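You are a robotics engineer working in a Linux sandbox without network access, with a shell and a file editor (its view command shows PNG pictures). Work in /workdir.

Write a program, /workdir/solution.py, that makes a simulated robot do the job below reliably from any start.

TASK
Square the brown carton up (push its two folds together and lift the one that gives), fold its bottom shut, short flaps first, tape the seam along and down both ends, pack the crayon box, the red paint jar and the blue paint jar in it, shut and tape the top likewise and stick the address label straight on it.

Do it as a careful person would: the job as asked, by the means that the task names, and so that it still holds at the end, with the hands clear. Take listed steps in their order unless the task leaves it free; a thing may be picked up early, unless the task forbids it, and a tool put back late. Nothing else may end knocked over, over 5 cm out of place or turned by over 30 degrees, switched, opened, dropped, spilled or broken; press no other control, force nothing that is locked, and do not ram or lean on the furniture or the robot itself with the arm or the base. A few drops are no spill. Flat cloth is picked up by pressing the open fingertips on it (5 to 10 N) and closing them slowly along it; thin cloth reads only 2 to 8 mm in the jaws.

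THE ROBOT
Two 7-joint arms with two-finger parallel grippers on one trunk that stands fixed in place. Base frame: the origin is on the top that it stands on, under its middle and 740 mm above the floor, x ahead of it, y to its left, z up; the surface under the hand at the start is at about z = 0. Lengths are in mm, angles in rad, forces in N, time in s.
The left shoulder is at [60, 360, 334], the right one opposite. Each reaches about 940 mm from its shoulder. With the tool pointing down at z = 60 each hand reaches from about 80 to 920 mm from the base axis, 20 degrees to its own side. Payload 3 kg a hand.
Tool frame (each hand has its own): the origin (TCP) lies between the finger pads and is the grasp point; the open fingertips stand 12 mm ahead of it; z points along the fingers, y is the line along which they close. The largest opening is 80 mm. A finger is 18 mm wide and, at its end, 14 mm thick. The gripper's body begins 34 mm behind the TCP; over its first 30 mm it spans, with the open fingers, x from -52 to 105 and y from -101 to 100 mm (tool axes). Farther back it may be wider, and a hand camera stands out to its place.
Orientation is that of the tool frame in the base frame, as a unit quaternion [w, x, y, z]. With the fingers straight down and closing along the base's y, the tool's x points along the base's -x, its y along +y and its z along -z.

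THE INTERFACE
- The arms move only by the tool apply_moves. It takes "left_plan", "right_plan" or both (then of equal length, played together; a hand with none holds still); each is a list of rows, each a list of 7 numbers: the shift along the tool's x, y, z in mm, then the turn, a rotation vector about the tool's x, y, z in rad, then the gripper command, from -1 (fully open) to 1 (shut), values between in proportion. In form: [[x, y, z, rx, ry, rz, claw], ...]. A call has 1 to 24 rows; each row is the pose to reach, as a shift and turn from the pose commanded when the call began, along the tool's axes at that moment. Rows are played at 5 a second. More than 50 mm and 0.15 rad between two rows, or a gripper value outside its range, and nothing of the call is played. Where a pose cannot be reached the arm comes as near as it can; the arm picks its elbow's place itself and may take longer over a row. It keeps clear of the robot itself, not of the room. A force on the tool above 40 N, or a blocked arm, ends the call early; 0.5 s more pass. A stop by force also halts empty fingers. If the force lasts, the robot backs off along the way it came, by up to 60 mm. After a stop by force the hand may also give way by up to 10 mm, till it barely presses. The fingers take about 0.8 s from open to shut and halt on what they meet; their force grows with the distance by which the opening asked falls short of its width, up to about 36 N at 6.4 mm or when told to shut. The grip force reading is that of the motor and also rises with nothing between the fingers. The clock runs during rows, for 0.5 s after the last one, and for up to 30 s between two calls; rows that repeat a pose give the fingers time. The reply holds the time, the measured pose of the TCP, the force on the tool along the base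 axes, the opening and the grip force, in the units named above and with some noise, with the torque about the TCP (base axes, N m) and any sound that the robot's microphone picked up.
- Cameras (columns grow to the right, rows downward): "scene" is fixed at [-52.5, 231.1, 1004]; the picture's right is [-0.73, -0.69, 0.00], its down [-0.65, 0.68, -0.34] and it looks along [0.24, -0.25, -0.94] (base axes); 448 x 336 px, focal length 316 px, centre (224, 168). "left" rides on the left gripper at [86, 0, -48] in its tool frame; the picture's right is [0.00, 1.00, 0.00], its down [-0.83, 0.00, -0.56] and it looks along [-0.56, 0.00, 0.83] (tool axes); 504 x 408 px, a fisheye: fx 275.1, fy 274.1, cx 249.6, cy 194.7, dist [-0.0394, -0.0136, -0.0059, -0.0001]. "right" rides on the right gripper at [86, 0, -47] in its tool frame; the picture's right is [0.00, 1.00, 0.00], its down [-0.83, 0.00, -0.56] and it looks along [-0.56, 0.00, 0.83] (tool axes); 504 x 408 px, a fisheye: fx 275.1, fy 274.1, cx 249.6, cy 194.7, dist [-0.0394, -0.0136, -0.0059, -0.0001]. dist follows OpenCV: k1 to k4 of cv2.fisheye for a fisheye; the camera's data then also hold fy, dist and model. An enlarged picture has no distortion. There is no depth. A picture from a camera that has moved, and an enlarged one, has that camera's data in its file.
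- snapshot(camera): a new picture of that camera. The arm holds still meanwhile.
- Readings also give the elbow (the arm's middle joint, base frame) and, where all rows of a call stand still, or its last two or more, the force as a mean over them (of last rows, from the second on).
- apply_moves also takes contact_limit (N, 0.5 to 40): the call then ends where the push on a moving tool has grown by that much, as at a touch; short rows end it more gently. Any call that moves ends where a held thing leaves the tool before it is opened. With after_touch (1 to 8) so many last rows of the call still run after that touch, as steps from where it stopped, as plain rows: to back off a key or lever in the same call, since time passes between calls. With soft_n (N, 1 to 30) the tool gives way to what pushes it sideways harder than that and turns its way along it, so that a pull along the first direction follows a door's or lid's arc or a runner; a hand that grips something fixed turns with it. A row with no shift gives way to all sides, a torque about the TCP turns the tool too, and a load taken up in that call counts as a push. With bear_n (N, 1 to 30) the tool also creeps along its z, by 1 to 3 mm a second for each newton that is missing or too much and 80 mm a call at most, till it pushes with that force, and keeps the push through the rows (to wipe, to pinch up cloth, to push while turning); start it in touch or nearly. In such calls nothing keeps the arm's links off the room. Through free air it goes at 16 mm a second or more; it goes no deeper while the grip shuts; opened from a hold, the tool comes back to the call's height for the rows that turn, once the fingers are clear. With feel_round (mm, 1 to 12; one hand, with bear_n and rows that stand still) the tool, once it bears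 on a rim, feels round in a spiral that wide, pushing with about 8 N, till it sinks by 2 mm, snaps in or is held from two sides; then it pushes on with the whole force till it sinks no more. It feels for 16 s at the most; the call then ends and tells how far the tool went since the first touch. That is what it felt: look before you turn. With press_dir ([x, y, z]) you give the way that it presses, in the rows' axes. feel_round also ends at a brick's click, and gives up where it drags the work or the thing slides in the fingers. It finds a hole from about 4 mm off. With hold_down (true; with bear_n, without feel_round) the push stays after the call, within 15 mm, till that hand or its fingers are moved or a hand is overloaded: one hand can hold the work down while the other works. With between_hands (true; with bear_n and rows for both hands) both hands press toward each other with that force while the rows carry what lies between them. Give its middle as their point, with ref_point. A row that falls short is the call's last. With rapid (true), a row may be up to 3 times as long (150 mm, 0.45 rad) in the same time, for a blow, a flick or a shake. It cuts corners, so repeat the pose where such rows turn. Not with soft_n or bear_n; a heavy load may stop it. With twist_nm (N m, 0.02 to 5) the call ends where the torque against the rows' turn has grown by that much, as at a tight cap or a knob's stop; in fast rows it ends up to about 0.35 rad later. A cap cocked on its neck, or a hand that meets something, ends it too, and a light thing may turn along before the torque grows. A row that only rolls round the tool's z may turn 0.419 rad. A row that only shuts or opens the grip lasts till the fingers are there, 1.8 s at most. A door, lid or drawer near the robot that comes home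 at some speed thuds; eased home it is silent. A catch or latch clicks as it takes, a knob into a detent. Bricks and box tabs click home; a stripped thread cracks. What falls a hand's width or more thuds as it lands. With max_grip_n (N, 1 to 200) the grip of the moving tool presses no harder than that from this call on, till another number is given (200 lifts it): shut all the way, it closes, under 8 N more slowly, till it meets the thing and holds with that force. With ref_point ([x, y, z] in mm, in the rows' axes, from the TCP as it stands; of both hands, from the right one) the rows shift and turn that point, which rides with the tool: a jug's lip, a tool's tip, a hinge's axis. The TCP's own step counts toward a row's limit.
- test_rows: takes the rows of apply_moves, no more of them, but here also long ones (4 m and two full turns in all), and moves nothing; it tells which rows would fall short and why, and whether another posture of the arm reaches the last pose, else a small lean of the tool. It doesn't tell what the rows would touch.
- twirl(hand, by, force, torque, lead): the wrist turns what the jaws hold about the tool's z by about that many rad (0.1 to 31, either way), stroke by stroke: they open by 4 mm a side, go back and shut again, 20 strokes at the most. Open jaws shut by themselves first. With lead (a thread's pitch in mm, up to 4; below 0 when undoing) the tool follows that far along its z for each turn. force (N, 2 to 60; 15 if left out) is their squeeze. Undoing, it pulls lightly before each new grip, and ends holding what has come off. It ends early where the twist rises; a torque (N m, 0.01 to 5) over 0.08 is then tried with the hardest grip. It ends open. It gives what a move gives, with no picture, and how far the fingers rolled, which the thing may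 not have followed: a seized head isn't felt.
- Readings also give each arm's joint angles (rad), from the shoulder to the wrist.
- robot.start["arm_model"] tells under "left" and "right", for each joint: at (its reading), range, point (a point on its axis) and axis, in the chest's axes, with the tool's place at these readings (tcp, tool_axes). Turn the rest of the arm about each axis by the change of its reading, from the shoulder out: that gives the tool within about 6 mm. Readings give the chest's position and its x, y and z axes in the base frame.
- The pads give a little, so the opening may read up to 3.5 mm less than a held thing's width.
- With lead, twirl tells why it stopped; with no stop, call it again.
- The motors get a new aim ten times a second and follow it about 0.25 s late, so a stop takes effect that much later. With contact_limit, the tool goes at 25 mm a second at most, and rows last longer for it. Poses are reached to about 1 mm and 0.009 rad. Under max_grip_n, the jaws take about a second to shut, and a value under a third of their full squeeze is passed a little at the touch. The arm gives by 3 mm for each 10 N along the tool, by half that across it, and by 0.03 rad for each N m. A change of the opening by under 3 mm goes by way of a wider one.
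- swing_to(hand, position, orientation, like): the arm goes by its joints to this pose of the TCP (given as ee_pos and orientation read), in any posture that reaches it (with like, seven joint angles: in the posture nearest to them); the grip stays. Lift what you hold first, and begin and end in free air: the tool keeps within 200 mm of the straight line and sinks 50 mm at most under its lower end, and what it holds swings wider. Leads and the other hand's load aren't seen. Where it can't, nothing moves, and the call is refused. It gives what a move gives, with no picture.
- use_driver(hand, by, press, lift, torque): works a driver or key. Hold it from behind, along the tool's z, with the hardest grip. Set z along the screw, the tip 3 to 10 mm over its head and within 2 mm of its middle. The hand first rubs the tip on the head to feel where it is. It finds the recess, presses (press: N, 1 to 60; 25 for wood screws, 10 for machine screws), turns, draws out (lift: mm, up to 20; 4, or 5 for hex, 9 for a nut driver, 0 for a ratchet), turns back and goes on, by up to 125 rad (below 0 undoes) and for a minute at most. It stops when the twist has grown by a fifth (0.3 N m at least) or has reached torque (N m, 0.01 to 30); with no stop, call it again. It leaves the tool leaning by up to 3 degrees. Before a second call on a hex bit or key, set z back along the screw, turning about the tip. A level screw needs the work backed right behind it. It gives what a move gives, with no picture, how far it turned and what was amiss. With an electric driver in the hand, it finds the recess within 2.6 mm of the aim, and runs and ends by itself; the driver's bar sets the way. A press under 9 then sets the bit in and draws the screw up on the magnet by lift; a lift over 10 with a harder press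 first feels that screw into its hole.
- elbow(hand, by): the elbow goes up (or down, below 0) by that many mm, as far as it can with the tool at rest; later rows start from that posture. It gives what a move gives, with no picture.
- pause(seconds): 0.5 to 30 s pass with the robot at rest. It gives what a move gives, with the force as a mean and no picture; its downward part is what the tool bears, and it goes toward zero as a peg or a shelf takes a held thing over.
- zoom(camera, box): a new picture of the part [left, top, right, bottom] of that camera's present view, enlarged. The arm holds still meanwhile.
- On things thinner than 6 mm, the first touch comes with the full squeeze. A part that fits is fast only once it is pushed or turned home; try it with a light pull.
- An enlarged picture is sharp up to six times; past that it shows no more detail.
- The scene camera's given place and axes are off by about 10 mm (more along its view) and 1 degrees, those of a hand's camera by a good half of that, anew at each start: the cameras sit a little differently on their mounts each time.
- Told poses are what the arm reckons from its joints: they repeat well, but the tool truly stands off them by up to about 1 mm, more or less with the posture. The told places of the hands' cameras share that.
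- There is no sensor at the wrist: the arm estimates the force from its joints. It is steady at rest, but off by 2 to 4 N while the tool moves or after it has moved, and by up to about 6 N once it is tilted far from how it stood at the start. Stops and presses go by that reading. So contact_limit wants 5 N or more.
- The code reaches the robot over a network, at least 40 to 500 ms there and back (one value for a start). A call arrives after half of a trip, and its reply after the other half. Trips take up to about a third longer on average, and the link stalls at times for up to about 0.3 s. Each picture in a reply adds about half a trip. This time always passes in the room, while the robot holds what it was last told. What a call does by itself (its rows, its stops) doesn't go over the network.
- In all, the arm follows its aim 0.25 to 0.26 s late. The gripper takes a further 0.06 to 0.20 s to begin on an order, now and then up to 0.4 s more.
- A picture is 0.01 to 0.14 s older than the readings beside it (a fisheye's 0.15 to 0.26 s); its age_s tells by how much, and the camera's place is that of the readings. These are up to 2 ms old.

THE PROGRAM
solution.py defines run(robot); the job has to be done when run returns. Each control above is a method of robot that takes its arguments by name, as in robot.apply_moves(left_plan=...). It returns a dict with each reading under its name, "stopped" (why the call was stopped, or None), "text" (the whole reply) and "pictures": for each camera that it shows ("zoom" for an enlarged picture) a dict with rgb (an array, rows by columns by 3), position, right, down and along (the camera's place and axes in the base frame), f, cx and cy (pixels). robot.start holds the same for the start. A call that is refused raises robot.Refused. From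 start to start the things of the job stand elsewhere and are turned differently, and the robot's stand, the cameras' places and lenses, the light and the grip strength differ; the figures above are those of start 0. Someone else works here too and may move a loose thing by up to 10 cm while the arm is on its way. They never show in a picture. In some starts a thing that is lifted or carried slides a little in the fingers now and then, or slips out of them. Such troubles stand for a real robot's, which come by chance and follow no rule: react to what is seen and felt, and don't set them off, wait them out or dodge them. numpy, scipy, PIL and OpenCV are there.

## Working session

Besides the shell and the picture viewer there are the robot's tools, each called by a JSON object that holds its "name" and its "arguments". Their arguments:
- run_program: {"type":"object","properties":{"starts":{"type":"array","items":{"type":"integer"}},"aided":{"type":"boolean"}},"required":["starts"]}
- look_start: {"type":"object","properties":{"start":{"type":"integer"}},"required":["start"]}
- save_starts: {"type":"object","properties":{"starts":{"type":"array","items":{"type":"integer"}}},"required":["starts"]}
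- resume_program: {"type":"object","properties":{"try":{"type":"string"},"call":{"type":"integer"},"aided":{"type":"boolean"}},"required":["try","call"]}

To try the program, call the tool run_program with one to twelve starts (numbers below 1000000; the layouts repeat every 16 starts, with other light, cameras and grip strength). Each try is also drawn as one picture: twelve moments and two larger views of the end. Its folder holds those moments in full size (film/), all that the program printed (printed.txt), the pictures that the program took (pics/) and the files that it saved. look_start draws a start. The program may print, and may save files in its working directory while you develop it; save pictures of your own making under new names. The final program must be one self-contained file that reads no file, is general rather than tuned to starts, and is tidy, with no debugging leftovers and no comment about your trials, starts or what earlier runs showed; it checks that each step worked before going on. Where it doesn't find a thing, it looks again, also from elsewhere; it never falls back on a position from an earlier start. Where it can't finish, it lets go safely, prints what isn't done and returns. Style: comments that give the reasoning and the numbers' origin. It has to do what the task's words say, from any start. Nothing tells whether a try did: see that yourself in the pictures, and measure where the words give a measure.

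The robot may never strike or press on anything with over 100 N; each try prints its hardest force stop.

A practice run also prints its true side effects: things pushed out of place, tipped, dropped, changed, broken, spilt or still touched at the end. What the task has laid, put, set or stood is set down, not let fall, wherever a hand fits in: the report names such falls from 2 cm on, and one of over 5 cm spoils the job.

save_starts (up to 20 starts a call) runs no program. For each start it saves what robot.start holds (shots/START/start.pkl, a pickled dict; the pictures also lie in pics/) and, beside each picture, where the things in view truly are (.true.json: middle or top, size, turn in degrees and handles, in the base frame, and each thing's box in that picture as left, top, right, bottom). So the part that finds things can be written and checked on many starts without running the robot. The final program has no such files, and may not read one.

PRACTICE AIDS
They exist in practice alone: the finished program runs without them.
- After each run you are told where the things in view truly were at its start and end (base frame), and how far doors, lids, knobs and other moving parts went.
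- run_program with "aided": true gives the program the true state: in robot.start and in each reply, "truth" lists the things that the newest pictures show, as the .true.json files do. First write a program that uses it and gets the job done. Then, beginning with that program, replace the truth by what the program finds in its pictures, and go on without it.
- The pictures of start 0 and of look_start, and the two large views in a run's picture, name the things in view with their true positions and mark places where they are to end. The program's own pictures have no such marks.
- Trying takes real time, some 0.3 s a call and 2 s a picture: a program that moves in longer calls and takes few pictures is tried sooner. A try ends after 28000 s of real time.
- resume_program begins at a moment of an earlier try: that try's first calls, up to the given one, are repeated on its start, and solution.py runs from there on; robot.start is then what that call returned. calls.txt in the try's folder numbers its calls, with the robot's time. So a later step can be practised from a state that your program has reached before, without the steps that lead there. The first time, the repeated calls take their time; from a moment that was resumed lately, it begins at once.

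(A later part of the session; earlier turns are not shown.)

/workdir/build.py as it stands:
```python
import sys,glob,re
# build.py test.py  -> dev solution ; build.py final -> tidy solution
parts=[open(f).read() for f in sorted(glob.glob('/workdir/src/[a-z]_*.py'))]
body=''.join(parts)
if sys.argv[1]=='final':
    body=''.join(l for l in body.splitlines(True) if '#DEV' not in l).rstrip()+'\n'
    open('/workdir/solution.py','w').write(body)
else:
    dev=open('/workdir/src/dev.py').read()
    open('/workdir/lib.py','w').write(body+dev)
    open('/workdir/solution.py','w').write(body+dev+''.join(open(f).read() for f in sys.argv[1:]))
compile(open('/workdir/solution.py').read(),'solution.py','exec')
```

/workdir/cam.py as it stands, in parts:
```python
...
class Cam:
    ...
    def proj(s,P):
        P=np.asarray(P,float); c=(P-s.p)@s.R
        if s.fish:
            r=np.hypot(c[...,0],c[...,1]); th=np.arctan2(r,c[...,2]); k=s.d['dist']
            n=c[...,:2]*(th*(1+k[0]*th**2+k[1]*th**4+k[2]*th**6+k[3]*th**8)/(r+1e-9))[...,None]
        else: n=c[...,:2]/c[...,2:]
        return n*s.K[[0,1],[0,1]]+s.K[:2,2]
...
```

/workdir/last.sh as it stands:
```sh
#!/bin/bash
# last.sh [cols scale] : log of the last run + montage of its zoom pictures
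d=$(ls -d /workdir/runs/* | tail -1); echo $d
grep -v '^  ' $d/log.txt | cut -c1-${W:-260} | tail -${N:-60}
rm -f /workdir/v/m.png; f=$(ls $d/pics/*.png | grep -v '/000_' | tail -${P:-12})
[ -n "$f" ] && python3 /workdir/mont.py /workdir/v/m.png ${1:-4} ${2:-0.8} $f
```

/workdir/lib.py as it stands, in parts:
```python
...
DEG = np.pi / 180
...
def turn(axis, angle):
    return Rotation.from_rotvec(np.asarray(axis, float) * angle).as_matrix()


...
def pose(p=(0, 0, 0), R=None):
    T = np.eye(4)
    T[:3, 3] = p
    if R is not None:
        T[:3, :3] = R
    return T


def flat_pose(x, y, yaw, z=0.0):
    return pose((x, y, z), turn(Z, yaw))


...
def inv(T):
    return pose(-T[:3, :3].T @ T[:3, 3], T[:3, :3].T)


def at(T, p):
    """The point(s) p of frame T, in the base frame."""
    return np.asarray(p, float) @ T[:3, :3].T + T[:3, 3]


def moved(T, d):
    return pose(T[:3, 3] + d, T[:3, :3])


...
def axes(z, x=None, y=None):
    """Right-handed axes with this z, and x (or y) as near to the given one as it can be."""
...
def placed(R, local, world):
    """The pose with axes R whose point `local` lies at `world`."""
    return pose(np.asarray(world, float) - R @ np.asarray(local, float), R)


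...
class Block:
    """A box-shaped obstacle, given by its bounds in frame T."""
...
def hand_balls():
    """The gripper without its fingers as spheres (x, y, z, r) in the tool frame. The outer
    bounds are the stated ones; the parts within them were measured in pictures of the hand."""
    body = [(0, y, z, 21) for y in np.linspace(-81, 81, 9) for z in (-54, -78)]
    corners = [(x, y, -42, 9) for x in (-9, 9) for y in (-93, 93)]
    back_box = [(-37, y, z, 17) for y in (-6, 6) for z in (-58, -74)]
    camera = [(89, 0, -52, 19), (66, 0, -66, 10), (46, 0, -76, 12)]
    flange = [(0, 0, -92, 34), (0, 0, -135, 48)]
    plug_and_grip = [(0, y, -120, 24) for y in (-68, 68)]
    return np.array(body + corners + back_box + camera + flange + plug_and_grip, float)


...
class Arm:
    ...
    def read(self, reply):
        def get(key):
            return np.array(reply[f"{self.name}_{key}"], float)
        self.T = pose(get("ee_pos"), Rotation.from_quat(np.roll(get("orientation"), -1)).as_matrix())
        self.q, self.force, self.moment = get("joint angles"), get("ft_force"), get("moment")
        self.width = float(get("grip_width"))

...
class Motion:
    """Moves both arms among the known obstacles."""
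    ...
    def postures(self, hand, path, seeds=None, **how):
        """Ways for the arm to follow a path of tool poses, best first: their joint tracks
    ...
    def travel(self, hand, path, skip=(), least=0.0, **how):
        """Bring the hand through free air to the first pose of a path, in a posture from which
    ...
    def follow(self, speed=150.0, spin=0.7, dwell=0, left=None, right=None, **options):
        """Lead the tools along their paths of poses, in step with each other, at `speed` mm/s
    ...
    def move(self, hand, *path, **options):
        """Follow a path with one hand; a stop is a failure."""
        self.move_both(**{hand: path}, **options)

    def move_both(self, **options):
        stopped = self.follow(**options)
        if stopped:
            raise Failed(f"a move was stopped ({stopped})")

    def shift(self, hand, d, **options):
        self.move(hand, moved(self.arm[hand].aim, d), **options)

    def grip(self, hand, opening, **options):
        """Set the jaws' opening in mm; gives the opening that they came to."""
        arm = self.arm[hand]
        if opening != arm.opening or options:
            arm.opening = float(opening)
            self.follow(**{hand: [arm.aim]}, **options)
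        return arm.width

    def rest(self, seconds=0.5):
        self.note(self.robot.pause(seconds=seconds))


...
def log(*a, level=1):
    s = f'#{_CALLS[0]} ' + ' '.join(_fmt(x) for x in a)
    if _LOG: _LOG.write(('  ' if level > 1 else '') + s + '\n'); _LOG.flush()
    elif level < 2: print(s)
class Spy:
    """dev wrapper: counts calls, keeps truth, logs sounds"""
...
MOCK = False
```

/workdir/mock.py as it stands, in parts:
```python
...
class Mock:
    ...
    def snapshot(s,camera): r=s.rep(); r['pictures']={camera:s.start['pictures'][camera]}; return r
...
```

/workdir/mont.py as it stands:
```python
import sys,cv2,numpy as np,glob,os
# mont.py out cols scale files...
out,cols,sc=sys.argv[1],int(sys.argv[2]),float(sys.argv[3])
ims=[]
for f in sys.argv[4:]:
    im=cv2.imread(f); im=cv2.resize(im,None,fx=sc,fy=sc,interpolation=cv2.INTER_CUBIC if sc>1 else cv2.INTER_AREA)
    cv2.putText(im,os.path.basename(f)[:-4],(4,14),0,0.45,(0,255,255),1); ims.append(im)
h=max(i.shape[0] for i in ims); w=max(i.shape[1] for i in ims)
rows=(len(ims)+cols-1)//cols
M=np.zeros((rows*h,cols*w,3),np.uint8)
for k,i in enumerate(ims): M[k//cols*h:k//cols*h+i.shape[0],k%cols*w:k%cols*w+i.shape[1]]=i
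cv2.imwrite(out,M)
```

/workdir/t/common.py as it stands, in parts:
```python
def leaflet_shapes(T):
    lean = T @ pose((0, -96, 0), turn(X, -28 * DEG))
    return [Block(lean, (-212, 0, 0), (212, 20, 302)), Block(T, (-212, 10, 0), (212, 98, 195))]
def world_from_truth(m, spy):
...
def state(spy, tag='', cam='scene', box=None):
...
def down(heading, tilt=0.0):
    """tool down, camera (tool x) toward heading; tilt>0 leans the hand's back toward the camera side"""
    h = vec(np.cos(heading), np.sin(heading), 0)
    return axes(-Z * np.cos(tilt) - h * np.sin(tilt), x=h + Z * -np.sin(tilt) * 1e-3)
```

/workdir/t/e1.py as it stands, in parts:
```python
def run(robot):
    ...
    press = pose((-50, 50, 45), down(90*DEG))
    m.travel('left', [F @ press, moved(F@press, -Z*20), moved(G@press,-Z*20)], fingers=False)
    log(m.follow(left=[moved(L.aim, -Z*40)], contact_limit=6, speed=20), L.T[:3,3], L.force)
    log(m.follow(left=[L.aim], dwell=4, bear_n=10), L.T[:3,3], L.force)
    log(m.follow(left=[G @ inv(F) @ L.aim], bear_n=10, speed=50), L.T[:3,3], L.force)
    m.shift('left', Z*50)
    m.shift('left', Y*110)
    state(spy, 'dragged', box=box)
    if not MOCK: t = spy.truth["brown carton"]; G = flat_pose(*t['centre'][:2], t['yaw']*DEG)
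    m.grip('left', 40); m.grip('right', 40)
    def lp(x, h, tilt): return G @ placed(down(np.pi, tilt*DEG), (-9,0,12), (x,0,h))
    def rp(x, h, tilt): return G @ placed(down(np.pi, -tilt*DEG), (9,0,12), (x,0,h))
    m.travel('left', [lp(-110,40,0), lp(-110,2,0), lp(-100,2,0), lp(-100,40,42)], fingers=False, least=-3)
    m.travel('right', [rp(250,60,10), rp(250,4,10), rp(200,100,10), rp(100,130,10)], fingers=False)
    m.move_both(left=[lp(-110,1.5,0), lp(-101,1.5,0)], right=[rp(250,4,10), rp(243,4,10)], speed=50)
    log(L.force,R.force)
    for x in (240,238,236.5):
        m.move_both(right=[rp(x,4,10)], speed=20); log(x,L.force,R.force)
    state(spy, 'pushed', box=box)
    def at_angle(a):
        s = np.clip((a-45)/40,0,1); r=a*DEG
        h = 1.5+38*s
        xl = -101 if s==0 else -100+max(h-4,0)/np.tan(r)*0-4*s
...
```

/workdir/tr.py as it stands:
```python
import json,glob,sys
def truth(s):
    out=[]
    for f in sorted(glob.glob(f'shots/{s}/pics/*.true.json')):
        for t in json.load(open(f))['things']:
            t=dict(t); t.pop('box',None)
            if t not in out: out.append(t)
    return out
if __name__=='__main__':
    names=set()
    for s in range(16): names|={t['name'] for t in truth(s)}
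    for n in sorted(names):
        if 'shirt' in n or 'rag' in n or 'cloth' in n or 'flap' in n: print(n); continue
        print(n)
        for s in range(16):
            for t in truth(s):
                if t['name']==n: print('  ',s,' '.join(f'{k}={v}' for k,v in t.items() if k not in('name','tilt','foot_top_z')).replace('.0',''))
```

{"name": "run_program", "arguments": {"starts": [14], "aided": true}}

```text
start 14: the program ran to its end; ended at 54 s after 38 calls; force stops 1, the hardest at 45 N; side effects: none; picture: runs/008_start14/film.png
truly, at the start (base frame, mm): crayon box middle [337.0, 247.0, 17.0], turned -176.0 degrees; brown carton inside top [68.0, -165.0, 74.0], turned -90.0 degrees; paint jar middle [384.0, 161.0, 26.0], turned -179.0 degrees; paint jar middle [294.0, 159.0, 26.0], turned -179.0 degrees; address label middle [22.0, 165.0, 75.0], turned -90.0 degrees; carton leaflet middle [510.0, -165.0, 133.0], turned -90.0 degrees; goods board middle [338.0, 205.0, 3.0], turned -179.0 degrees; purple painting shirt middle [370.0, 541.0, 6.0], its own corners (two of the hem, then the upper outer ends) [[203.0, 310.0, 8.0], [536.0, 310.0, 3.0], [622.0, 655.0, 3.0], [118.0, 655.0, 8.0]], the middle of its top edge [370.0, 744.0, 6.0], 100% lying open; orange painting shirt middle [330.0, 541.0, 2.0], its own corners (two of the hem, then the upper outer ends) [[163.0, 310.0, 2.0], [497.0, 310.0, 2.0], [582.0, 656.0, 2.0], [78.0, 656.0, 3.0]], the middle of its top edge [330.0, 744.0, 2.0], 100% lying open
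truly, at the end (base frame, mm): crayon box middle [337.0, 247.0, 17.0], turned -176.0 degrees; brown carton inside top [243.0, -115.0, 74.0], turned -91.0 degrees; paint jar middle [384.0, 161.0, 26.0], turned -179.0 degrees; paint jar middle [294.0, 159.0, 26.0], turned -179.0 degrees; address label middle [22.0, 165.0, 75.0], turned -90.0 degrees; brown carton left wall middle [285.0, -85.0, 8.0], turned to 2.0 degrees (shut 90.0, open 0.0); brown carton back wall middle [282.0, -255.0, 11.0], turned to 178.0 degrees (shut 90.0, open 0.0); brown carton left bottom flap middle [205.0, -84.0, 8.0], turned to 0.1 degrees (shut 90.0, open 0.0); brown carton left top flap middle [365.0, -87.0, 8.0], turned to 0.2 degrees (shut 90.0, open 0.0); brown carton back bottom flap middle [198.0, -254.0, 10.0], turned to 0.2 degrees (shut 90.0, open 0.0); brown carton back top flap middle [366.0, -257.0, 10.0], turned to 0.2 degrees (shut 90.0, open 0.0); brown carton front bottom flap middle [201.0, -114.0, 2.0], turned to -0.0 degrees (shut 90.0, open 0.0); brown carton front top flap middle [369.0, -117.0, 2.0], turned to 0.1 degrees (shut 90.0, open 0.0); goods board middle [338.0, 205.0, 3.0], turned -179.0 degrees; red tape gun middle [170.0, -515.0, 29.0], turned 10.0 degrees; carton leaflet middle [510.0, -165.0, 133.0], turned -90.0 degrees
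truly, parts that move: brown carton left top flap turns from 90 (shut) to 0 (open) degrees: 0 at the start, 0 to 0.3 on the way, 0.2 at the end; brown carton front top flap turns from 90 (shut) to 0 (open) degrees: 0 at the start, 0 to 0.1 on the way, 0.1 at the end; brown carton left wall turns from 90 (shut) to 0 (open) degrees: 2 at the start, 2 to 2 on the way, 2 at the end; brown carton left bottom flap turns from 90 (shut) to 0 (open) degrees: 0 at the start, 0 to 0.1 on the way, 0.1 at the end; brown carton front bottom flap turns from 90 (shut) to 0 (open) degrees: 0 at the start, 0 to 0 on the way, -0 at the end; brown carton back top flap turns from 90 (shut) to 0 (open) degrees: 0 at the start, 0 to 0.2 on the way, 0.2 at the end; brown carton back wall turns from 90 (shut) to 0 (open) degrees: 178 at the start, 178 to 178 on the way, 178 at the end; brown carton back bottom flap turns from 90 (shut) to 0 (open) degrees: 0 at the start, 0 to 0.2 on the way, 0.2 at the end
```

```bash
cd /workdir; N=22 P=8 ./last.sh 4 0.7
```

```text
/workdir/runs/008_start14
#25 20 None [0.30 7.20 1.20] [0.20 -8.90 0.90]
#26 STATE 20 back B=0 back T=0 back wall=178 front B=0 front T=0 left B=0 left T=0 left wall=2 red tape gun [170.0, -515.0, 29.0] yaw 10.0 tilt 0;
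#27 TEXT stops so far: 1, the hardest at 45 N
#27 rows left t 43.1 [286.9 1.90 12.7] err [0.98 10.9 -0.80] 0.02 F [0.00 -0.70 0.10] w 40.0 q [1.69 0.51 -0.50 2.51 0.90 0.30 -1.24] stopped in row 8 (right hand): the force on the tool passed its limit at 45 N (the readings are from after the stop)
#27 rows right t 43.1 [279.1 -345.2 94.1] err [-1.25 -17.0 -4.15] 0.02 F [-0.20 1.00 4.20] w 40.0 q [1.76 -0.40 -1.63 2.81 2.40 -0.38 -0.73] stopped in row 8 (right hand): the force on the tool passed its limit at 45 N (the readings are from after the stop)
#27 45 stopped in row 8 (right hand): the force on the tool passed its limit at 45 N (the readings are from after the stop) [0.00 -0.70 0.10] [-0.20 1.00 4.20]
#28 STATE 45 back B=0 back T=0 back wall=178 front B=-0 front T=0 left B=0 left T=0 left wall=2 red tape gun [170.0, -515.0, 29.0] yaw 10.0 tilt 0;
#29 TEXT stops so far: 1, the hardest at 45 N
#29 70 None [-0.60 -0.80 -3.00] [-0.50 -1.50 0.80]
#30 STATE 70 back B=0 back T=0 back wall=178 front B=-0 front T=0 left B=0 left T=0 left wall=2 red tape gun [170.0, -515.0, 29.0] yaw 10.0 tilt 0;
#31 TEXT stops so far: 1, the hardest at 45 N
#31 90 None [-0.90 -1.20 -3.60] [1.50 -0.20 2.90]
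#32 STATE 90 back B=0 back T=0 back wall=178 front B=-0 front T=0 left B=0 left T=0 left wall=2
#33 TEXT stops so far: 1, the hardest at 45 N
#33 80 None [-0.90 -1.00 -3.70] [-1.20 1.80 1.20]
#34 STATE 80 back B=0 back T=0 back wall=178 front B=-0 front T=0 left B=0 left T=0 left wall=2
#35 TEXT stops so far: 1, the hardest at 45 N
#35 70 None [-0.90 -0.50 -3.30] [-2.20 0.90 0.90]
#36 STATE 70 back B=0 back T=0 back wall=178 front B=-0 front T=0 left B=0 left T=0 left wall=2 red tape gun [170.0, -515.0, 29.0] yaw 10.0 tilt 0;
#37 TEXT stops so far: 1, the hardest at 45 N
#37 55 None [-1.00 -0.40 -3.30] [-1.30 2.30 1.10]
#38 STATE 55 back B=0 back T=0 back wall=178 front B=-0 front T=0 left B=0 left T=0 left wall=2 red tape gun [170.0, -515.0, 29.0] yaw 10.0 tilt 0;
```

```bash
cd /workdir; d=runs/008_start14; ls $d/film | tr '\n' ' '; grep -E '^  #(2[0-7]) rows' $d/log.txt | cut -c1-120; python3 mont.py v/m.png 3 1 $(ls $d/pics/*zoom.png | sed -n 2,3p) $d/film/09*
```

```text
00_0s.png 01_5s.png 02_11s.png 03_17s.png 04_23s.png 05_29s.png 06_29s.png 07_34s.png 08_41s.png 09_46s.png 10_52s.png 11_54s.png   #20 rows left t 36.0 [285.9 -9.30 13.6] err [-0.02 -0.28 0.10] 0.00 F [-0.10 -0.20 -1.00] w 40.0 q [1.69 0.52 -0.50 2.
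  #20 rows right t 36.0 [279.8 -373.3 13.6] err [0.23 -0.39 -0.65] 0.00 F [0.90 -0.50 1.90] w 40.0 q [2.57 -0.37 -2.53 2
  #21 rows right t 37.0 [279.7 -370.1 14.1] err [0.08 -0.19 -0.15] 0.00 F [-1.20 -1.10 2.10] w 40.0 q [2.57 -0.38 -2.53 
  #22 rows right t 37.9 [279.6 -368.1 14.0] err [-0.06 -0.19 -0.25] 0.00 F [-1.70 0.00 1.70] w 40.0 q [2.58 -0.38 -2.53 
  #23 rows right t 38.8 [279.5 -367.1 13.8] err [-0.18 -0.69 -0.45] 0.00 F [-3.00 -3.40 2.00] w 40.0 q [2.59 -0.38 -2.54
  #25 rows left t 40.5 [286.2 -6.10 13.3] err [0.28 2.92 -0.20] 0.01 F [0.30 7.20 1.20] w 40.0 q [1.69 0.52 -0.50 2.50 0
  #25 rows right t 40.5 [279.0 -362.2 52.6] err [-0.80 -2.86 0.46] 0.01 F [0.20 -8.90 0.90] w 40.0 q [2.06 -0.39 -2.00 2
```

View /workdir/v/m.png

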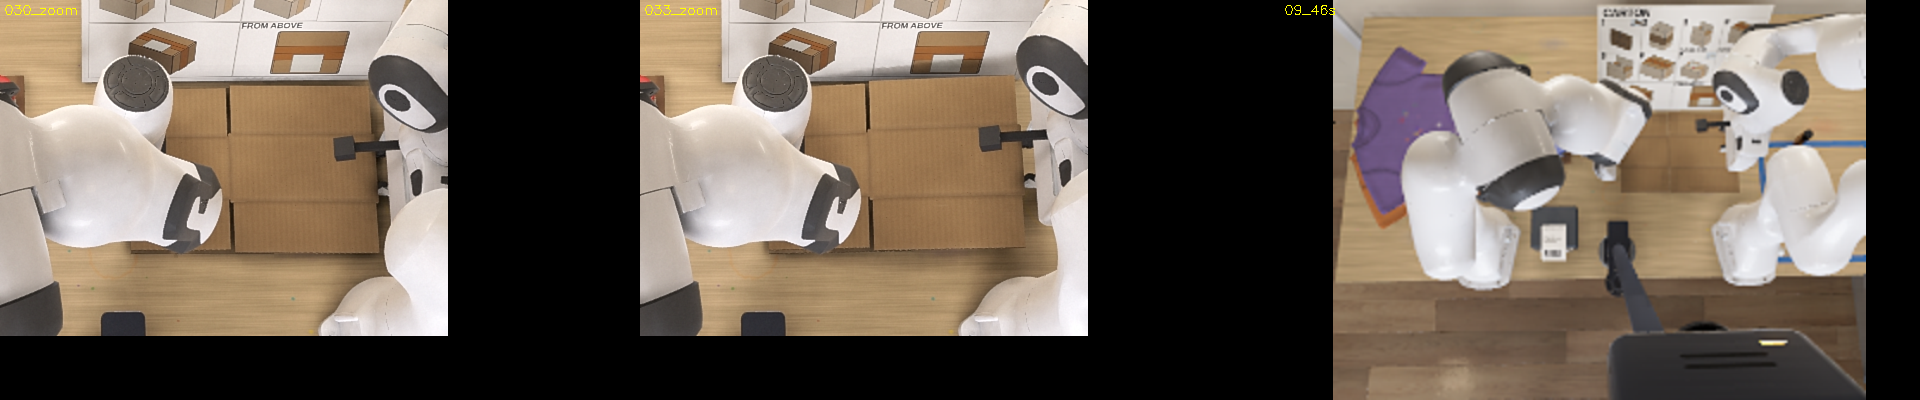

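```bash
cd /workdir; python3 - <<'E'
s=open('/workdir/t/e1.py').read()
s=s[:s.index("    m.move_both(left=[lp(-110,1.5,0)")].replace("lp(-100,40,42)]","lp(-100,2,12)]").replace("rp(200,100,10), rp(100,130,10)","rp(240,4,25), rp(240,4,-12)").replace('if not MOCK: t = spy.truth["brown carton"]; G = ','G = flat_pose(285.5,-121,-90.4*DEG) #')
s+='''
    for hl,tl,hr,tr in ((3,12,9,15),(1.5,0,4,10),(3,12,4,-12),(1.5,12,7,15),(4.5,12,10.5,15),(1.5,12,4,-12),(1.5,0,9,25),(3,12,4,15)):
        m.move_both(left=[lp(-106,hl,tl), lp(-100,hl,tl)], right=[rp(246,hr,tr), rp(240,hr,tr)], speed=50)
        f0=L.force[1]-R.force[1]; out=[]
        m.move_both(left=[lp(-98,hl,tl)]*2, right=[rp(238,hr,tr),rp(238,hr+12,tr)], speed=20)
        out.append((L.force[1]-R.force[1]-f0)/2)
        for c in (3.5,5,6.5,8,9.5):
            m.follow(left=[lp(-100+c,hl,tl)], right=[rp(240-c,hr+12,tr)], speed=20)
            out.append((L.force[1]-R.force[1]-f0)/2)
            if out[-1]>22: break
        log('TEST',(hl,tl,hr,tr),out, at(L.T,(-9,0,12))[2], at(R.T,(9,0,12))[2])
        state(spy, '', box=box)
        m.follow(left=[lp(-98,hl,tl),lp(-98,hl,tl),lp(-106,hl,tl)], right=[rp(238,hr+12,tr),rp(238,hr,tr),rp(246,hr,tr)], speed=30)
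'''
open('/workdir/t/e2.py','w').write(s)
E
python3 build.py t/common.py t/e2.py; python3 mock.py 14 2>&1 | tail -1
```

```text
<run_path>.Failed: a move was stopped (the arm fell short)
```

{"name": "run_program", "arguments": {"starts": [14], "aided": true}}

```text
start 14: the program crashed; ended at 40 s after 22 calls; force stops 1, the hardest at 40 N; side effects: parcel back is still touched; parcel left is still touched; picture: runs/009_start14/film.png
truly, at the start (base frame, mm): crayon box middle [337.0, 247.0, 17.0], turned -176.0 degrees; brown carton inside top [68.0, -165.0, 74.0], turned -90.0 degrees; paint jar middle [384.0, 161.0, 26.0], turned -179.0 degrees; paint jar middle [294.0, 159.0, 26.0], turned -179.0 degrees; address label middle [22.0, 165.0, 75.0], turned -90.0 degrees; carton leaflet middle [510.0, -165.0, 133.0], turned -90.0 degrees; goods board middle [338.0, 205.0, 3.0], turned -179.0 degrees; purple painting shirt middle [370.0, 541.0, 6.0], its own corners (two of the hem, then the upper outer ends) [[203.0, 310.0, 8.0], [536.0, 310.0, 3.0], [622.0, 655.0, 3.0], [118.0, 655.0, 8.0]], the middle of its top edge [370.0, 744.0, 6.0], 100% lying open; orange painting shirt middle [330.0, 541.0, 2.0], its own corners (two of the hem, then the upper outer ends) [[163.0, 310.0, 2.0], [497.0, 310.0, 2.0], [582.0, 656.0, 2.0], [78.0, 656.0, 3.0]], the middle of its top edge [330.0, 744.0, 2.0], 100% lying open
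truly, at the end (base frame, mm): brown carton middle [285.0, -120.0, 2.0], turned -91.0 degrees; crayon box middle [337.0, 247.0, 17.0], turned -176.0 degrees; brown carton inside top [243.0, -120.0, 74.0], turned -91.0 degrees; paint jar middle [384.0, 161.0, 26.0], turned -179.0 degrees; paint jar middle [294.0, 159.0, 26.0], turned -179.0 degrees; address label middle [22.0, 165.0, 75.0], turned -90.0 degrees; brown carton left wall middle [285.0, -90.0, 8.0], turned to 2.0 degrees (shut 90.0, open 0.0); brown carton back wall middle [284.0, -260.0, 11.0], turned to 178.0 degrees (shut 90.0, open 0.0); brown carton left bottom flap middle [205.0, -89.0, 8.0], turned to 0.0 degrees (shut 90.0, open 0.0); brown carton left top flap middle [365.0, -91.0, 8.0], turned to 0.3 degrees (shut 90.0, open 0.0); brown carton front bottom flap middle [201.0, -119.0, 2.0], turned to -0.0 degrees (shut 90.0, open 0.0); brown carton back top flap middle [368.0, -261.0, 11.0], turned to 0.0 degrees (shut 90.0, open 0.0); brown carton front top flap middle [369.0, -121.0, 2.0], turned to 0.1 degrees (shut 90.0, open 0.0); brown carton back bottom flap middle [200.0, -259.0, 11.0], turned to 0.0 degrees (shut 90.0, open 0.0); red tape gun middle [170.0, -515.0, 29.0], turned 10.0 degrees; goods board middle [338.0, 205.0, 3.0], turned -179.0 degrees
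truly, parts that move: brown carton left top flap turns from 90 (shut) to 0 (open) degrees: 0 at the start, 0 to 0.3 on the way, 0.3 at the end; brown carton front top flap turns from 90 (shut) to 0 (open) degrees: 0 at the start, 0 to 0.1 on the way, 0.1 at the end; brown carton left wall turns from 90 (shut) to 0 (open) degrees: 2 at the start, 2 to 2 on the way, 2 at the end; brown carton left bottom flap turns from 90 (shut) to 0 (open) degrees: 0 at the start, 0 to 0 on the way, 0 at the end; brown carton front bottom flap turns from 90 (shut) to 0 (open) degrees: 0 at the start, 0 to 0 on the way, -0 at the end; brown carton back top flap turns from 90 (shut) to 0 (open) degrees: 0 at the start, 0 to 0 on the way, 0 at the end; brown carton back wall turns from 90 (shut) to 0 (open) degrees: 178 at the start, 178 to 178 on the way, 178 at the end; brown carton back bottom flap turns from 90 (shut) to 0 (open) degrees: 0 at the start, 0 to 0 on the way, 0 at the end
Traceback (most recent call last):
  File "solution.py", line 565, in run
    m.move_both(left=[lp(-98,hl,tl)]*2, right=[rp(238,hr,tr),rp(238,hr+12,tr)], speed=20)
    ~~~~~~~~~~~^^^^^^^^^^^^^^^^^^^^^^^^^^^^^^^^^^^^^^^^^^^^^^^^^^^^^^^^^^^^^^^^^^^^^^^^^^
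  File "solution.py", line 460, in move_both
    raise Failed(f"a move was stopped ({stopped})")
<run_path>.Failed: a move was stopped (stopped in row 3 (left hand): the force on the tool passed its limit at 40 N (the readings are from after the stop); the commanded pose is now the measured one)
```

```bash
cd /workdir; N=22 P=8 W=130 ./last.sh 4 0.7
```

```text
/workdir/runs/009_start14
#5 rows left t 8.90 [161.3 -115.3 23.4] err [0.30 -0.30 18.4] 0.00 F [-0.70 0.20 1.40] w 80.1 q [1.11 0.48 0.19 2.40 -0.32 0.28 -1
#5 stopped in row 8 (left hand): touch [161.3 -115.3 23.4] [-0.70 0.20 1.40]
#6 None [161.5 -115.6 22.2] [-1.30 2.20 9.20]
#7 None [336.1 -72.5 22.2] [-4.30 -1.60 9.80]
#10 STATE dragged back T=0 back wall=178 brown carton [285.0, -120.0, 2.0] yaw -91.0 tilt 0; front B=-0 front T=0 left B=0 left T=
#14 travel right [283.7 -381.9 70.3] margins []
#14 travel right [283.7 -381.9 70.3] margins [0.95]
#20 swing right [284.0 -381.3 70.4] q [-1.43 0.56 1.41 2.85 2.04 -0.42 -0.55] off 0.21 None
#22 TEXT stops so far: 1, the hardest at 40 N
#22 rows left t 40.3 [285.7 -9.70 14.0] err [-0.56 2.00 1.13] 0.00 F [0.50 -1.10 -0.90] w 39.8 q [0.70 0.48 0.39 2.60 0.67 -0.11 -
#22 rows right t 40.3 [283.8 -371.4 18.5] err [0.04 -0.61 -11.8] 0.00 F [-0.60 0.20 3.60] w 40.0 q [-1.03 0.49 0.98 2.84 1.90 -0.1
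```

```bash
cd /workdir
cat > t/e2.py <<'E'
def drag(m, hand, F, G, press, z, skip=()):
    a = m.arm[hand]
    m.travel(hand, [moved(F @ press, Z*(z+60)), moved(F@press, Z*(z+14)), moved(G@press,Z*(z+14))], fingers=False, skip=skip)
    m.shift(hand, -Z*38)
    m.follow(**{hand:[moved(a.aim, -Z*20)]}, contact_limit=6, speed=15)
    m.follow(**{hand:[a.aim]}, dwell=4, bear_n=10)
    log(m.follow(**{hand:[G @ inv(F) @ a.aim]}, bear_n=10, speed=60), a.T[:3,3], a.force)
    m.shift(hand, Z*70)
box=[150,90,310,210]
def run(robot):
    spy = Spy(robot); m = Motion(spy); world_from_truth(m, spy)
    L, R = m.arm['left'], m.arm['right']
    m.move_both(left=[moved(L.aim, Z*80)], right=[moved(R.aim, Z*80)])
    B0=flat_pose(338,205,-179*DEG); B1=flat_pose(480,200,-179*DEG)
    drag(m,'left',B0,B1,pose((0,2,0),down(-90*DEG)),6,('goods',))
    m.things['goods']=[Block(B1, (-85, -80, 0), (85, 80, 46))]
    F = flat_pose(111, -165, -90*DEG); G = flat_pose(268, 50, -90*DEG)
    drag(m,'right',F,G,pose((-40,45,0),down(90*DEG)),10)
    m.shift('right', -Y*290)
    state(spy, 'dragged', box=box); log(spy.truth['goods board'],spy.truth['jars'])
    if not MOCK: t = spy.truth["brown carton"]; G = flat_pose(*t['centre'][:2], t['yaw']*DEG)
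    m.grip('left', 40); m.grip('right', 40)
    def lp(x, h, tilt): return G @ placed(down(np.pi, tilt*DEG), (-9,0,12.4), (x,0,h))
    def rp(x, h, tilt): return G @ placed(down(np.pi, -tilt*DEG), (9,0,12.4), (x,0,h))
    m.travel('left', [lp(-110,40,0), lp(-110,2,0), lp(-100,2,6)], fingers=False)
    m.travel('right', [rp(250,60,10), rp(250,9,25), rp(240,4,-12)], fingers=False)
    for hl,tl,hr,tr in ((3.5,6,9,15),(1.5,0,5,10),(3.5,6,4,-12),(3.5,6,7,15),(5,8,10.5,15),(1.5,-8,4,-12),(1.5,0,9,20),(3.5,6,5,10)):
        m.move_both(left=[lp(-106,hl+5,tl),lp(-106,hl,tl), lp(-100,hl,tl)], right=[rp(246,hr+5,tr),rp(246,hr,tr), rp(240,hr,tr)], speed=50)
        f0=L.force[1]-R.force[1]; out=[]
        m.move_both(left=[lp(-98,hl,tl)]*2, right=[rp(238,hr,tr),rp(238,hr+12,tr)], speed=20)
        out.append((L.force[1]-R.force[1]-f0)/2)
        for c in (3.5,5,6.5,8,9.5):
            m.follow(left=[lp(-100+c,hl,tl)], right=[rp(240-c,hr+12,tr)], speed=20)
            out.append((L.force[1]-R.force[1]-f0)/2)
            if out[-1]>22: break
        log('TEST',(hl,tl,hr,tr),out, at(L.T,(-9,0,12.4))[2], at(R.T,(9,0,12.4))[2])
        state(spy, '', box=box)
        m.follow(left=[lp(-98,hl,tl),lp(-98,hl,tl),lp(-106,hl,tl)], right=[rp(238,hr+12,tr),rp(238,hr,tr),rp(246,hr,tr)], speed=30)
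E
python3 build.py t/common.py t/e2.py; python3 mock.py 14 2>&1 | grep -v -E 'TEST|STATE' | cut -c1-150 | tail -8
```

```text
    drag(m,'right',F,G,pose((-40,45,0),down(90*DEG)),10)
    ~~~~^^^^^^^^^^^^^^^^^^^^^^^^^^^^^^^^^^^^^^^^^^^^^^^^
  File "/workdir/solution.py", line 543, in drag
    m.travel(hand, [moved(F @ press, Z*(z+60)), moved(F@press, Z*(z+14)), moved(G@press,Z*(z+14))], fingers=False, skip=skip)
    ~~~~~~~~^^^^^^^^^^^^^^^^^^^^^^^^^^^^^^^^^^^^^^^^^^^^^^^^^^^^^^^^^^^^^^^^^^^^^^^^^^^^^^^^^^^^^^^^^^^^^^^^^^^^^^^^^^^^^^^^^
  File "/workdir/solution.py", line 420, in travel
    raise Failed(f"the {hand} hand found no way to {np.round(path[0][:3, 3])}")
<run_path>.Failed: the right hand found no way to [ 156. -125.   70.]
```

```bash
cd /workdir; sed -i "s/drag(m,'right',F,G/drag(m,'left',F,G/; s/m.shift('right', -Y\*290)/m.shift('left', Y*130)/" t/e2.py; python3 build.py t/common.py t/e2.py; python3 mock.py 14 2>&1 | grep -v -E 'TEST|STATE' | cut -c1-150 | tail -4
```

```text
#17 None [313.0 90.0 12.0] [0.00 0.00 0.00]
#20 {'name': 'goods board', 'centre': [338.0, 205.0, 3.0], 'size': [170.0, 160.0, 6.0], 'yaw': -179.0, 'tilt': 0, 'foot_top_z': [0.0, 6.0], 'call': 0}
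#23 travel right [268.0 -211.0 70.6] margins [0.31]
mock ok 104.80000000000011 s 99 calls
```

```bash
cd /workdir; cat > ws.py <<'E'
from mock import *
import lib; lib.log=lambda *a,**k:None
exec(open('t/common.py').read())
mk=Mock(14); spy=Spy(mk); m=Motion(spy); world_from_truth(m,spy); del m.things['goods']
def best(hand,path,**k):
    c=m.arm[hand].chain
    tr,mg=m.postures(hand,path,seeds=m.random.uniform(c.low,c.high,(200,7)),other=False,**k)
    if not len(tr): return '   --   '
    return f'{mg[0]:3.0f}/{np.minimum(tr[0]-c.low,c.high-tr[0]).min():.2f}'
E
python3 - <<'E'
from ws import *
for p in ((268,-200,5),(268,-120,5),(268,-110,100),(200,-110,100),(268,-300,5)):
  for hd,s in ((90,-1),(-90,1)):
    print(p,'cam inner' if hd==90 else 'cam outer',[best('right',[placed(down(hd*DEG,s*t*DEG),(0,0,12),p)],fingers=False) for t in (-15,0,15,30,45,60,75,89)])
E
```

```text
(268, -200, 5) cam inner [' 21/0.21', ' 27/0.27', ' 27/0.27', ' 25/0.25', ' 11/0.13', ' -9/0.17', '-30/0.28', '-48/0.40']
(268, -200, 5) cam outer [' 21/0.21', ' 22/0.22', ' 24/0.24', ' -3/0.24', '-32/0.37', '-59/0.20', '-83/0.23', '-102/0.36']
(268, -120, 5) cam inner [' 25/0.28', ' 25/0.25', ' 35/0.35', ' 27/0.27', ' 11/0.21', ' -9/0.21', '-30/0.28', '-48/0.40']
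(268, -120, 5) cam outer [' 28/0.28', ' 29/0.29', ' 25/0.34', ' -3/0.34', '-32/0.19', '-59/0.26', '-83/0.26', '-102/0.34']
(268, -110, 100) cam inner [' 34/0.34', ' 20/0.20', ' 25/0.25', ' 31/0.31', ' 28/0.28', ' 26/0.26', ' 10/0.10', ' 17/0.17']
(268, -110, 100) cam outer [' 23/0.23', ' 19/0.21', ' 26/0.26', ' 29/0.29', ' 24/0.24', ' 18/0.18', ' 10/0.10', ' -7/0.17']
(200, -110, 100) cam inner [' 25/0.25', ' 11/0.11', ' 22/0.22', ' 11/0.14', ' -6/0.01', ' 13/0.13', '  0/0.00', '  5/0.05']
(200, -110, 100) cam outer [' 25/0.25', '  9/0.09', ' 23/0.23', '  8/0.08', ' -7/0.10', ' 10/0.10', ' 12/0.21', ' -7/0.04']
(268, -300, 5) cam inner [' 25/0.25', ' 25/0.25', ' 23/0.23', ' 30/0.30', ' 11/0.11', ' -9/0.20', '-41/0.34', '-57/0.48']
(268, -300, 5) cam outer [' 35/0.35', ' 28/0.28', ' 22/0.22', ' -3/0.18', '-32/0.20', '-59/0.20', '-83/0.33', '-102/0.45']
```

```bash
cd /workdir; python3 - <<'E'
from cam import *
import pickle
xs=np.arange(900,-200,-2.0); ys=np.arange(1200,-1300,-2.0)
P=np.stack(list(np.meshgrid(xs,ys,indexing='ij'))+[np.zeros((len(xs),len(ys)))],-1)
ims=[]
for s in (12,15):
    c=Cam(pickle.load(open(f'shots/{s}/start.pkl','rb'))['pictures']['scene'])
    u=c.proj(P).astype(np.float32); im=cv2.remap(c.im,u[...,0],u[...,1],cv2.INTER_CUBIC)
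    for x in range(0,900,200): cv2.line(im,(0,(900-x)//2),(2000,(900-x)//2),(0,255,0),1)
    for y in range(-1200,1200,200): cv2.line(im,((1200-y)//2,0),((1200-y)//2,30),(0,255,0),1); cv2.putText(im,str(y),((1200-y)//2,45),0,0.4,(0,0,255),1)
    ims.append(im)
cv2.imwrite('v/m.png',np.vstack(ims))
c=Cam('runs/004_start0/pics/024_zoom.png'); print(c.p,c.R.round(2))
E
```

```text
[ 331.4 -199.6  339.2] [[-1.   -0.   -0.  ]
 [-0.   -0.03  1.  ]
 [-0.    1.    0.03]]
```

View /workdir/v/m.png

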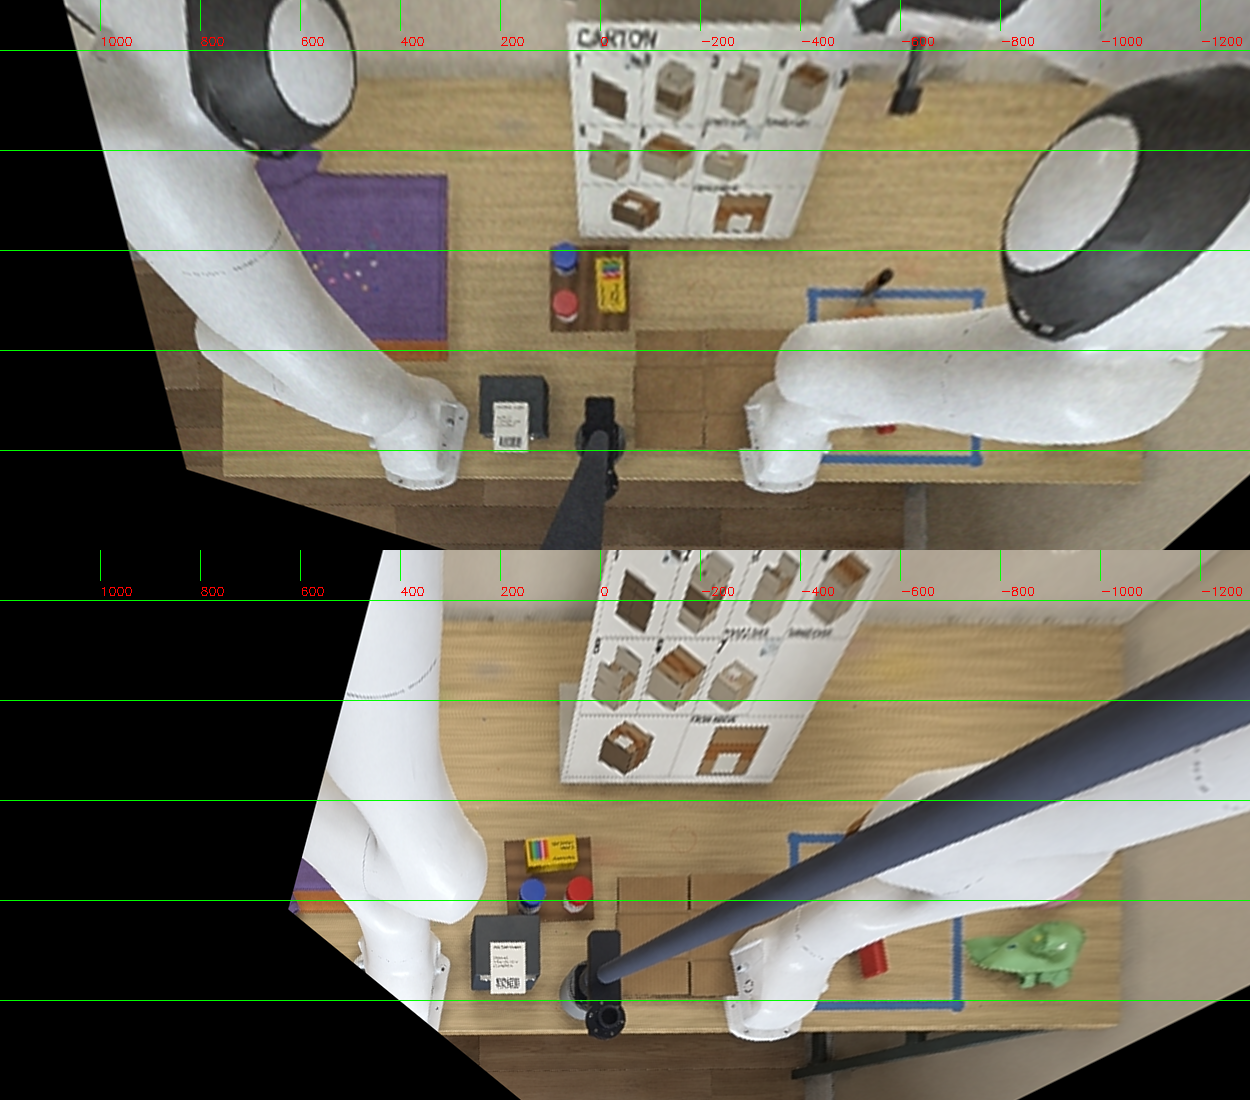

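```bash
cd /workdir
sed -i 's/    m.things\[.wall.\] = .*/    m.things["wall"] = [Block(pose(), (750, -2000, 0), (900, 2000, 2000)), Block(pose(), (-900, -1300, 0), (900, -1070, 2000))]/' t/common.py
cat >> t/common.py <<'E'
def drag(m, hand, F, G, press, z, skip=()):
    a = m.arm[hand]
    m.travel(hand, [moved(F @ press, Z*(z+60)), moved(F@press, Z*(z+14)), moved(G@press,Z*(z+14))], fingers=False, skip=skip)
    m.shift(hand, -Z*38)
    m.follow(**{hand:[moved(a.aim, -Z*20)]}, contact_limit=6, speed=15)
    m.follow(**{hand:[a.aim]}, dwell=4, bear_n=10)
    log(m.follow(**{hand:[G @ inv(F) @ a.aim]}, bear_n=10, speed=90), a.T[:3,3], a.force)
    m.shift(hand, Z*70)
def move_leaflet(m, A, B):
    R = m.arm['right']
    g = pose((0, -94, 0), turn(X, -27.5 * DEG)) @ pose((0, 0, 287), axes(-Z, x=X))
    up = pose((0, 0, -50))
    m.grip('right', 50)
    m.travel('right', [A@g@up, A@g, B@g, B@g@up], skip=('leaflet',))
    m.move('right', A@g, speed=60); m.robot.snapshot(camera='right'); f0=R.force
    log('leaflet width', m.grip('right', 0), R.force-f0)
    m.move('right', moved(A@g,Z*4)); m.rest(); log(R.force-f0, R.moment)
    m.move('right', moved(B@g,Z*4), B@g)
    m.grip('right', 50); m.move('right', B@g@up)
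    m.things['leaflet'] = leaflet_shapes(B)
E
python3 - <<'E'
s=open('/workdir/t/e2.py').read()
a=s.index("    if not MOCK: t ="); 
s='''box=[215,5,375,125]
def run(robot):
    spy = Spy(robot); m = Motion(spy); world_from_truth(m, spy)
    L, R = m.arm['left'], m.arm['right']
    m.move_both(left=[moved(L.aim, Z*80)], right=[moved(R.aim, Z*80)])
    move_leaflet(m, flat_pose(510,-165,-90*DEG), flat_pose(510,-820,-90*DEG))
    F = flat_pose(111, -165, -90*DEG); G = flat_pose(510, -165, -90*DEG)
    drag(m,'left',F,G,pose((-40,45,0),down(90*DEG)),10)
    m.shift('left', Y*130)
    state(spy, 'dragged', box=box)
'''+s[a:]
open('/workdir/t/e2.py','w').write(s)
E
python3 build.py t/common.py t/e2.py; python3 mock.py 14 2>&1 | grep -v -E 'TEST|STATE' | cut -c1-150 | tail -4
```

```text
#8 [0.00 0.00 0.00] [0.00 0.00 0.00]
#15 rows left t 19.2 [156.0 -125.0 12.0] err [-0.00 0.01 -0.00] 0.00 F [0.00 0.00 0.00] w 80.0 q [1.26 0.52 0.09 2.36 -0.17 0.27 -1.64] touch
#17 None [555.0 -125.0 12.0] [0.00 0.00 0.00]
mock ok 104.30000000000011 s 101 calls
```

{"name": "run_program", "arguments": {"starts": [14], "aided": true}}

```text
start 14: the program ran to its end; ended at 129 s after 99 calls; force stops 0; side effects: parcel back is still touched; picture: runs/010_start14/film.png
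truly, at the start (base frame, mm): crayon box middle [337.0, 247.0, 17.0], turned -176.0 degrees; brown carton inside top [68.0, -165.0, 74.0], turned -90.0 degrees; paint jar middle [384.0, 161.0, 26.0], turned -179.0 degrees; paint jar middle [294.0, 159.0, 26.0], turned -179.0 degrees; address label middle [22.0, 165.0, 75.0], turned -90.0 degrees; carton leaflet middle [510.0, -165.0, 133.0], turned -90.0 degrees; goods board middle [338.0, 205.0, 3.0], turned -179.0 degrees; purple painting shirt middle [370.0, 541.0, 6.0], its own corners (two of the hem, then the upper outer ends) [[203.0, 310.0, 8.0], [536.0, 310.0, 3.0], [622.0, 655.0, 3.0], [118.0, 655.0, 8.0]], the middle of its top edge [370.0, 744.0, 6.0], 100% lying open; orange painting shirt middle [330.0, 541.0, 2.0], its own corners (two of the hem, then the upper outer ends) [[163.0, 310.0, 2.0], [497.0, 310.0, 2.0], [582.0, 656.0, 2.0], [78.0, 656.0, 3.0]], the middle of its top edge [330.0, 744.0, 2.0], 100% lying open
truly, at the end (base frame, mm): crayon box middle [337.0, 247.0, 17.0], turned -176.0 degrees; brown carton inside top [469.0, -185.0, 77.0], turned -91.0 degrees; paint jar middle [384.0, 161.0, 26.0], turned -179.0 degrees; paint jar middle [294.0, 159.0, 26.0], turned -179.0 degrees; address label middle [22.0, 165.0, 75.0], turned -90.0 degrees; brown carton back wall middle [509.0, -323.0, 9.0], turned to 178.0 degrees (shut 90.0, open 0.0); brown carton left wall middle [512.0, -153.0, 13.0], turned to 2.0 degrees (shut 90.0, open 0.0); brown carton left bottom flap middle [432.0, -152.0, 13.0], turned to 0.0 degrees (shut 90.0, open 0.0); brown carton back bottom flap middle [425.0, -322.0, 9.0], turned to 0.0 degrees (shut 90.0, open 0.0); brown carton left top flap middle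 [591.0, -155.0, 13.0], turned to 0.3 degrees (shut 90.0, open 0.0); brown carton back top flap middle [592.0, -325.0, 9.0], turned to 0.0 degrees (shut 90.0, open 0.0); brown carton front bottom flap middle [427.0, -182.0, 5.0], turned to 0.0 degrees (shut 90.0, open 0.0); brown carton front top flap middle [595.0, -184.0, 5.0], turned to 0.1 degrees (shut 90.0, open 0.0); goods board middle [338.0, 205.0, 3.0], turned -179.0 degrees; red tape gun middle [170.0, -515.0, 29.0], turned 10.0 degrees; carton leaflet middle [512.0, -820.0, 133.0], turned -90.0 degrees
truly, parts that move: brown carton front top flap turns from 90 (shut) to 0 (open) degrees: 0 at the start, 0 to 0.1 on the way, 0.1 at the end; brown carton left top flap turns from 90 (shut) to 0 (open) degrees: 0 at the start, 0 to 0.3 on the way, 0.3 at the end; brown carton left wall turns from 90 (shut) to 0 (open) degrees: 2 at the start, 2 to 7.7 on the way, 2 at the end; brown carton left bottom flap turns from 90 (shut) to 0 (open) degrees: 0 at the start, 0 to 0 on the way, 0 at the end; brown carton front bottom flap turns from 90 (shut) to 0 (open) degrees: 0 at the start, 0 to 0 on the way, 0 at the end; brown carton back top flap turns from 90 (shut) to 0 (open) degrees: 0 at the start, 0 to 0 on the way, 0 at the end; brown carton back wall turns from 90 (shut) to 0 (open) degrees: 178 at the start, 172.3 to 178 on the way, 178 at the end; brown carton right top flap turns from 90 (shut) to 0 (open) degrees: -0 at the start, -0 to 0.1 on the way, 0.1 at the end
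```

```bash
cd /workdir; N=32 P=10 W=130 ./last.sh 5 0.6
```

```text
/workdir/runs/010_start14
#71 STATE  back B=0 back T=0 back wall=178 front B=0 front T=0 left B=0 left T=0 left wall=2 red tape gun [170.0, -515.0, 29.0] ya
#72 TEXT stops so far: 1
#73 TEXT stops so far: 1
#74 TEXT stops so far: 1
#75 TEXT stops so far: 1
#76 TEXT stops so far: 1
#77 TEXT stops so far: 1
#78 TEXT stops so far: 1
#79 TEXT stops so far: 1
#79 TEST (1.50 -8 4 -12) (-1.90 -1.30 -0.85 -1.15 0.15 -0.60) 0.77 15.2
#80 STATE  back B=0 back T=0 back wall=178 front B=0 front T=0 left B=0 left T=0 left wall=2 red tape gun [170.0, -515.0, 29.0] ya
#81 TEXT stops so far: 1
#82 TEXT stops so far: 1
#83 TEXT stops so far: 1
#84 TEXT stops so far: 1
#85 TEXT stops so far: 1
#86 TEXT stops so far: 1
#87 TEXT stops so far: 1
#88 TEXT stops so far: 1
#88 TEST (1.50 0 9 20) (-1.85 -2.05 -2.45 -2.80 -3.10 -1.65) -0.00 19.7
#89 STATE  back B=0 back T=0 back wall=178 front B=0 front T=0 left B=0 left T=0 left wall=2 red tape gun [170.0, -515.0, 29.0] ya
#90 TEXT stops so far: 1
#91 TEXT stops so far: 1
#92 TEXT stops so far: 1
#93 TEXT stops so far: 1
#94 TEXT stops so far: 1
#95 TEXT stops so far: 1
#96 TEXT stops so far: 1
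#97 TEXT stops so far: 1
#97 TEST (3.50 6 5 10) (-0.85 0.40 -0.15 0.15 0.75 0.70) 2.04 15.9
#98 STATE  back B=0 back T=0 back wall=178 front B=0 front T=0 left B=0 left T=0 left wall=2 red tape gun [170.0, -515.0, 29.0] ya
#99 TEXT stops so far: 1
```

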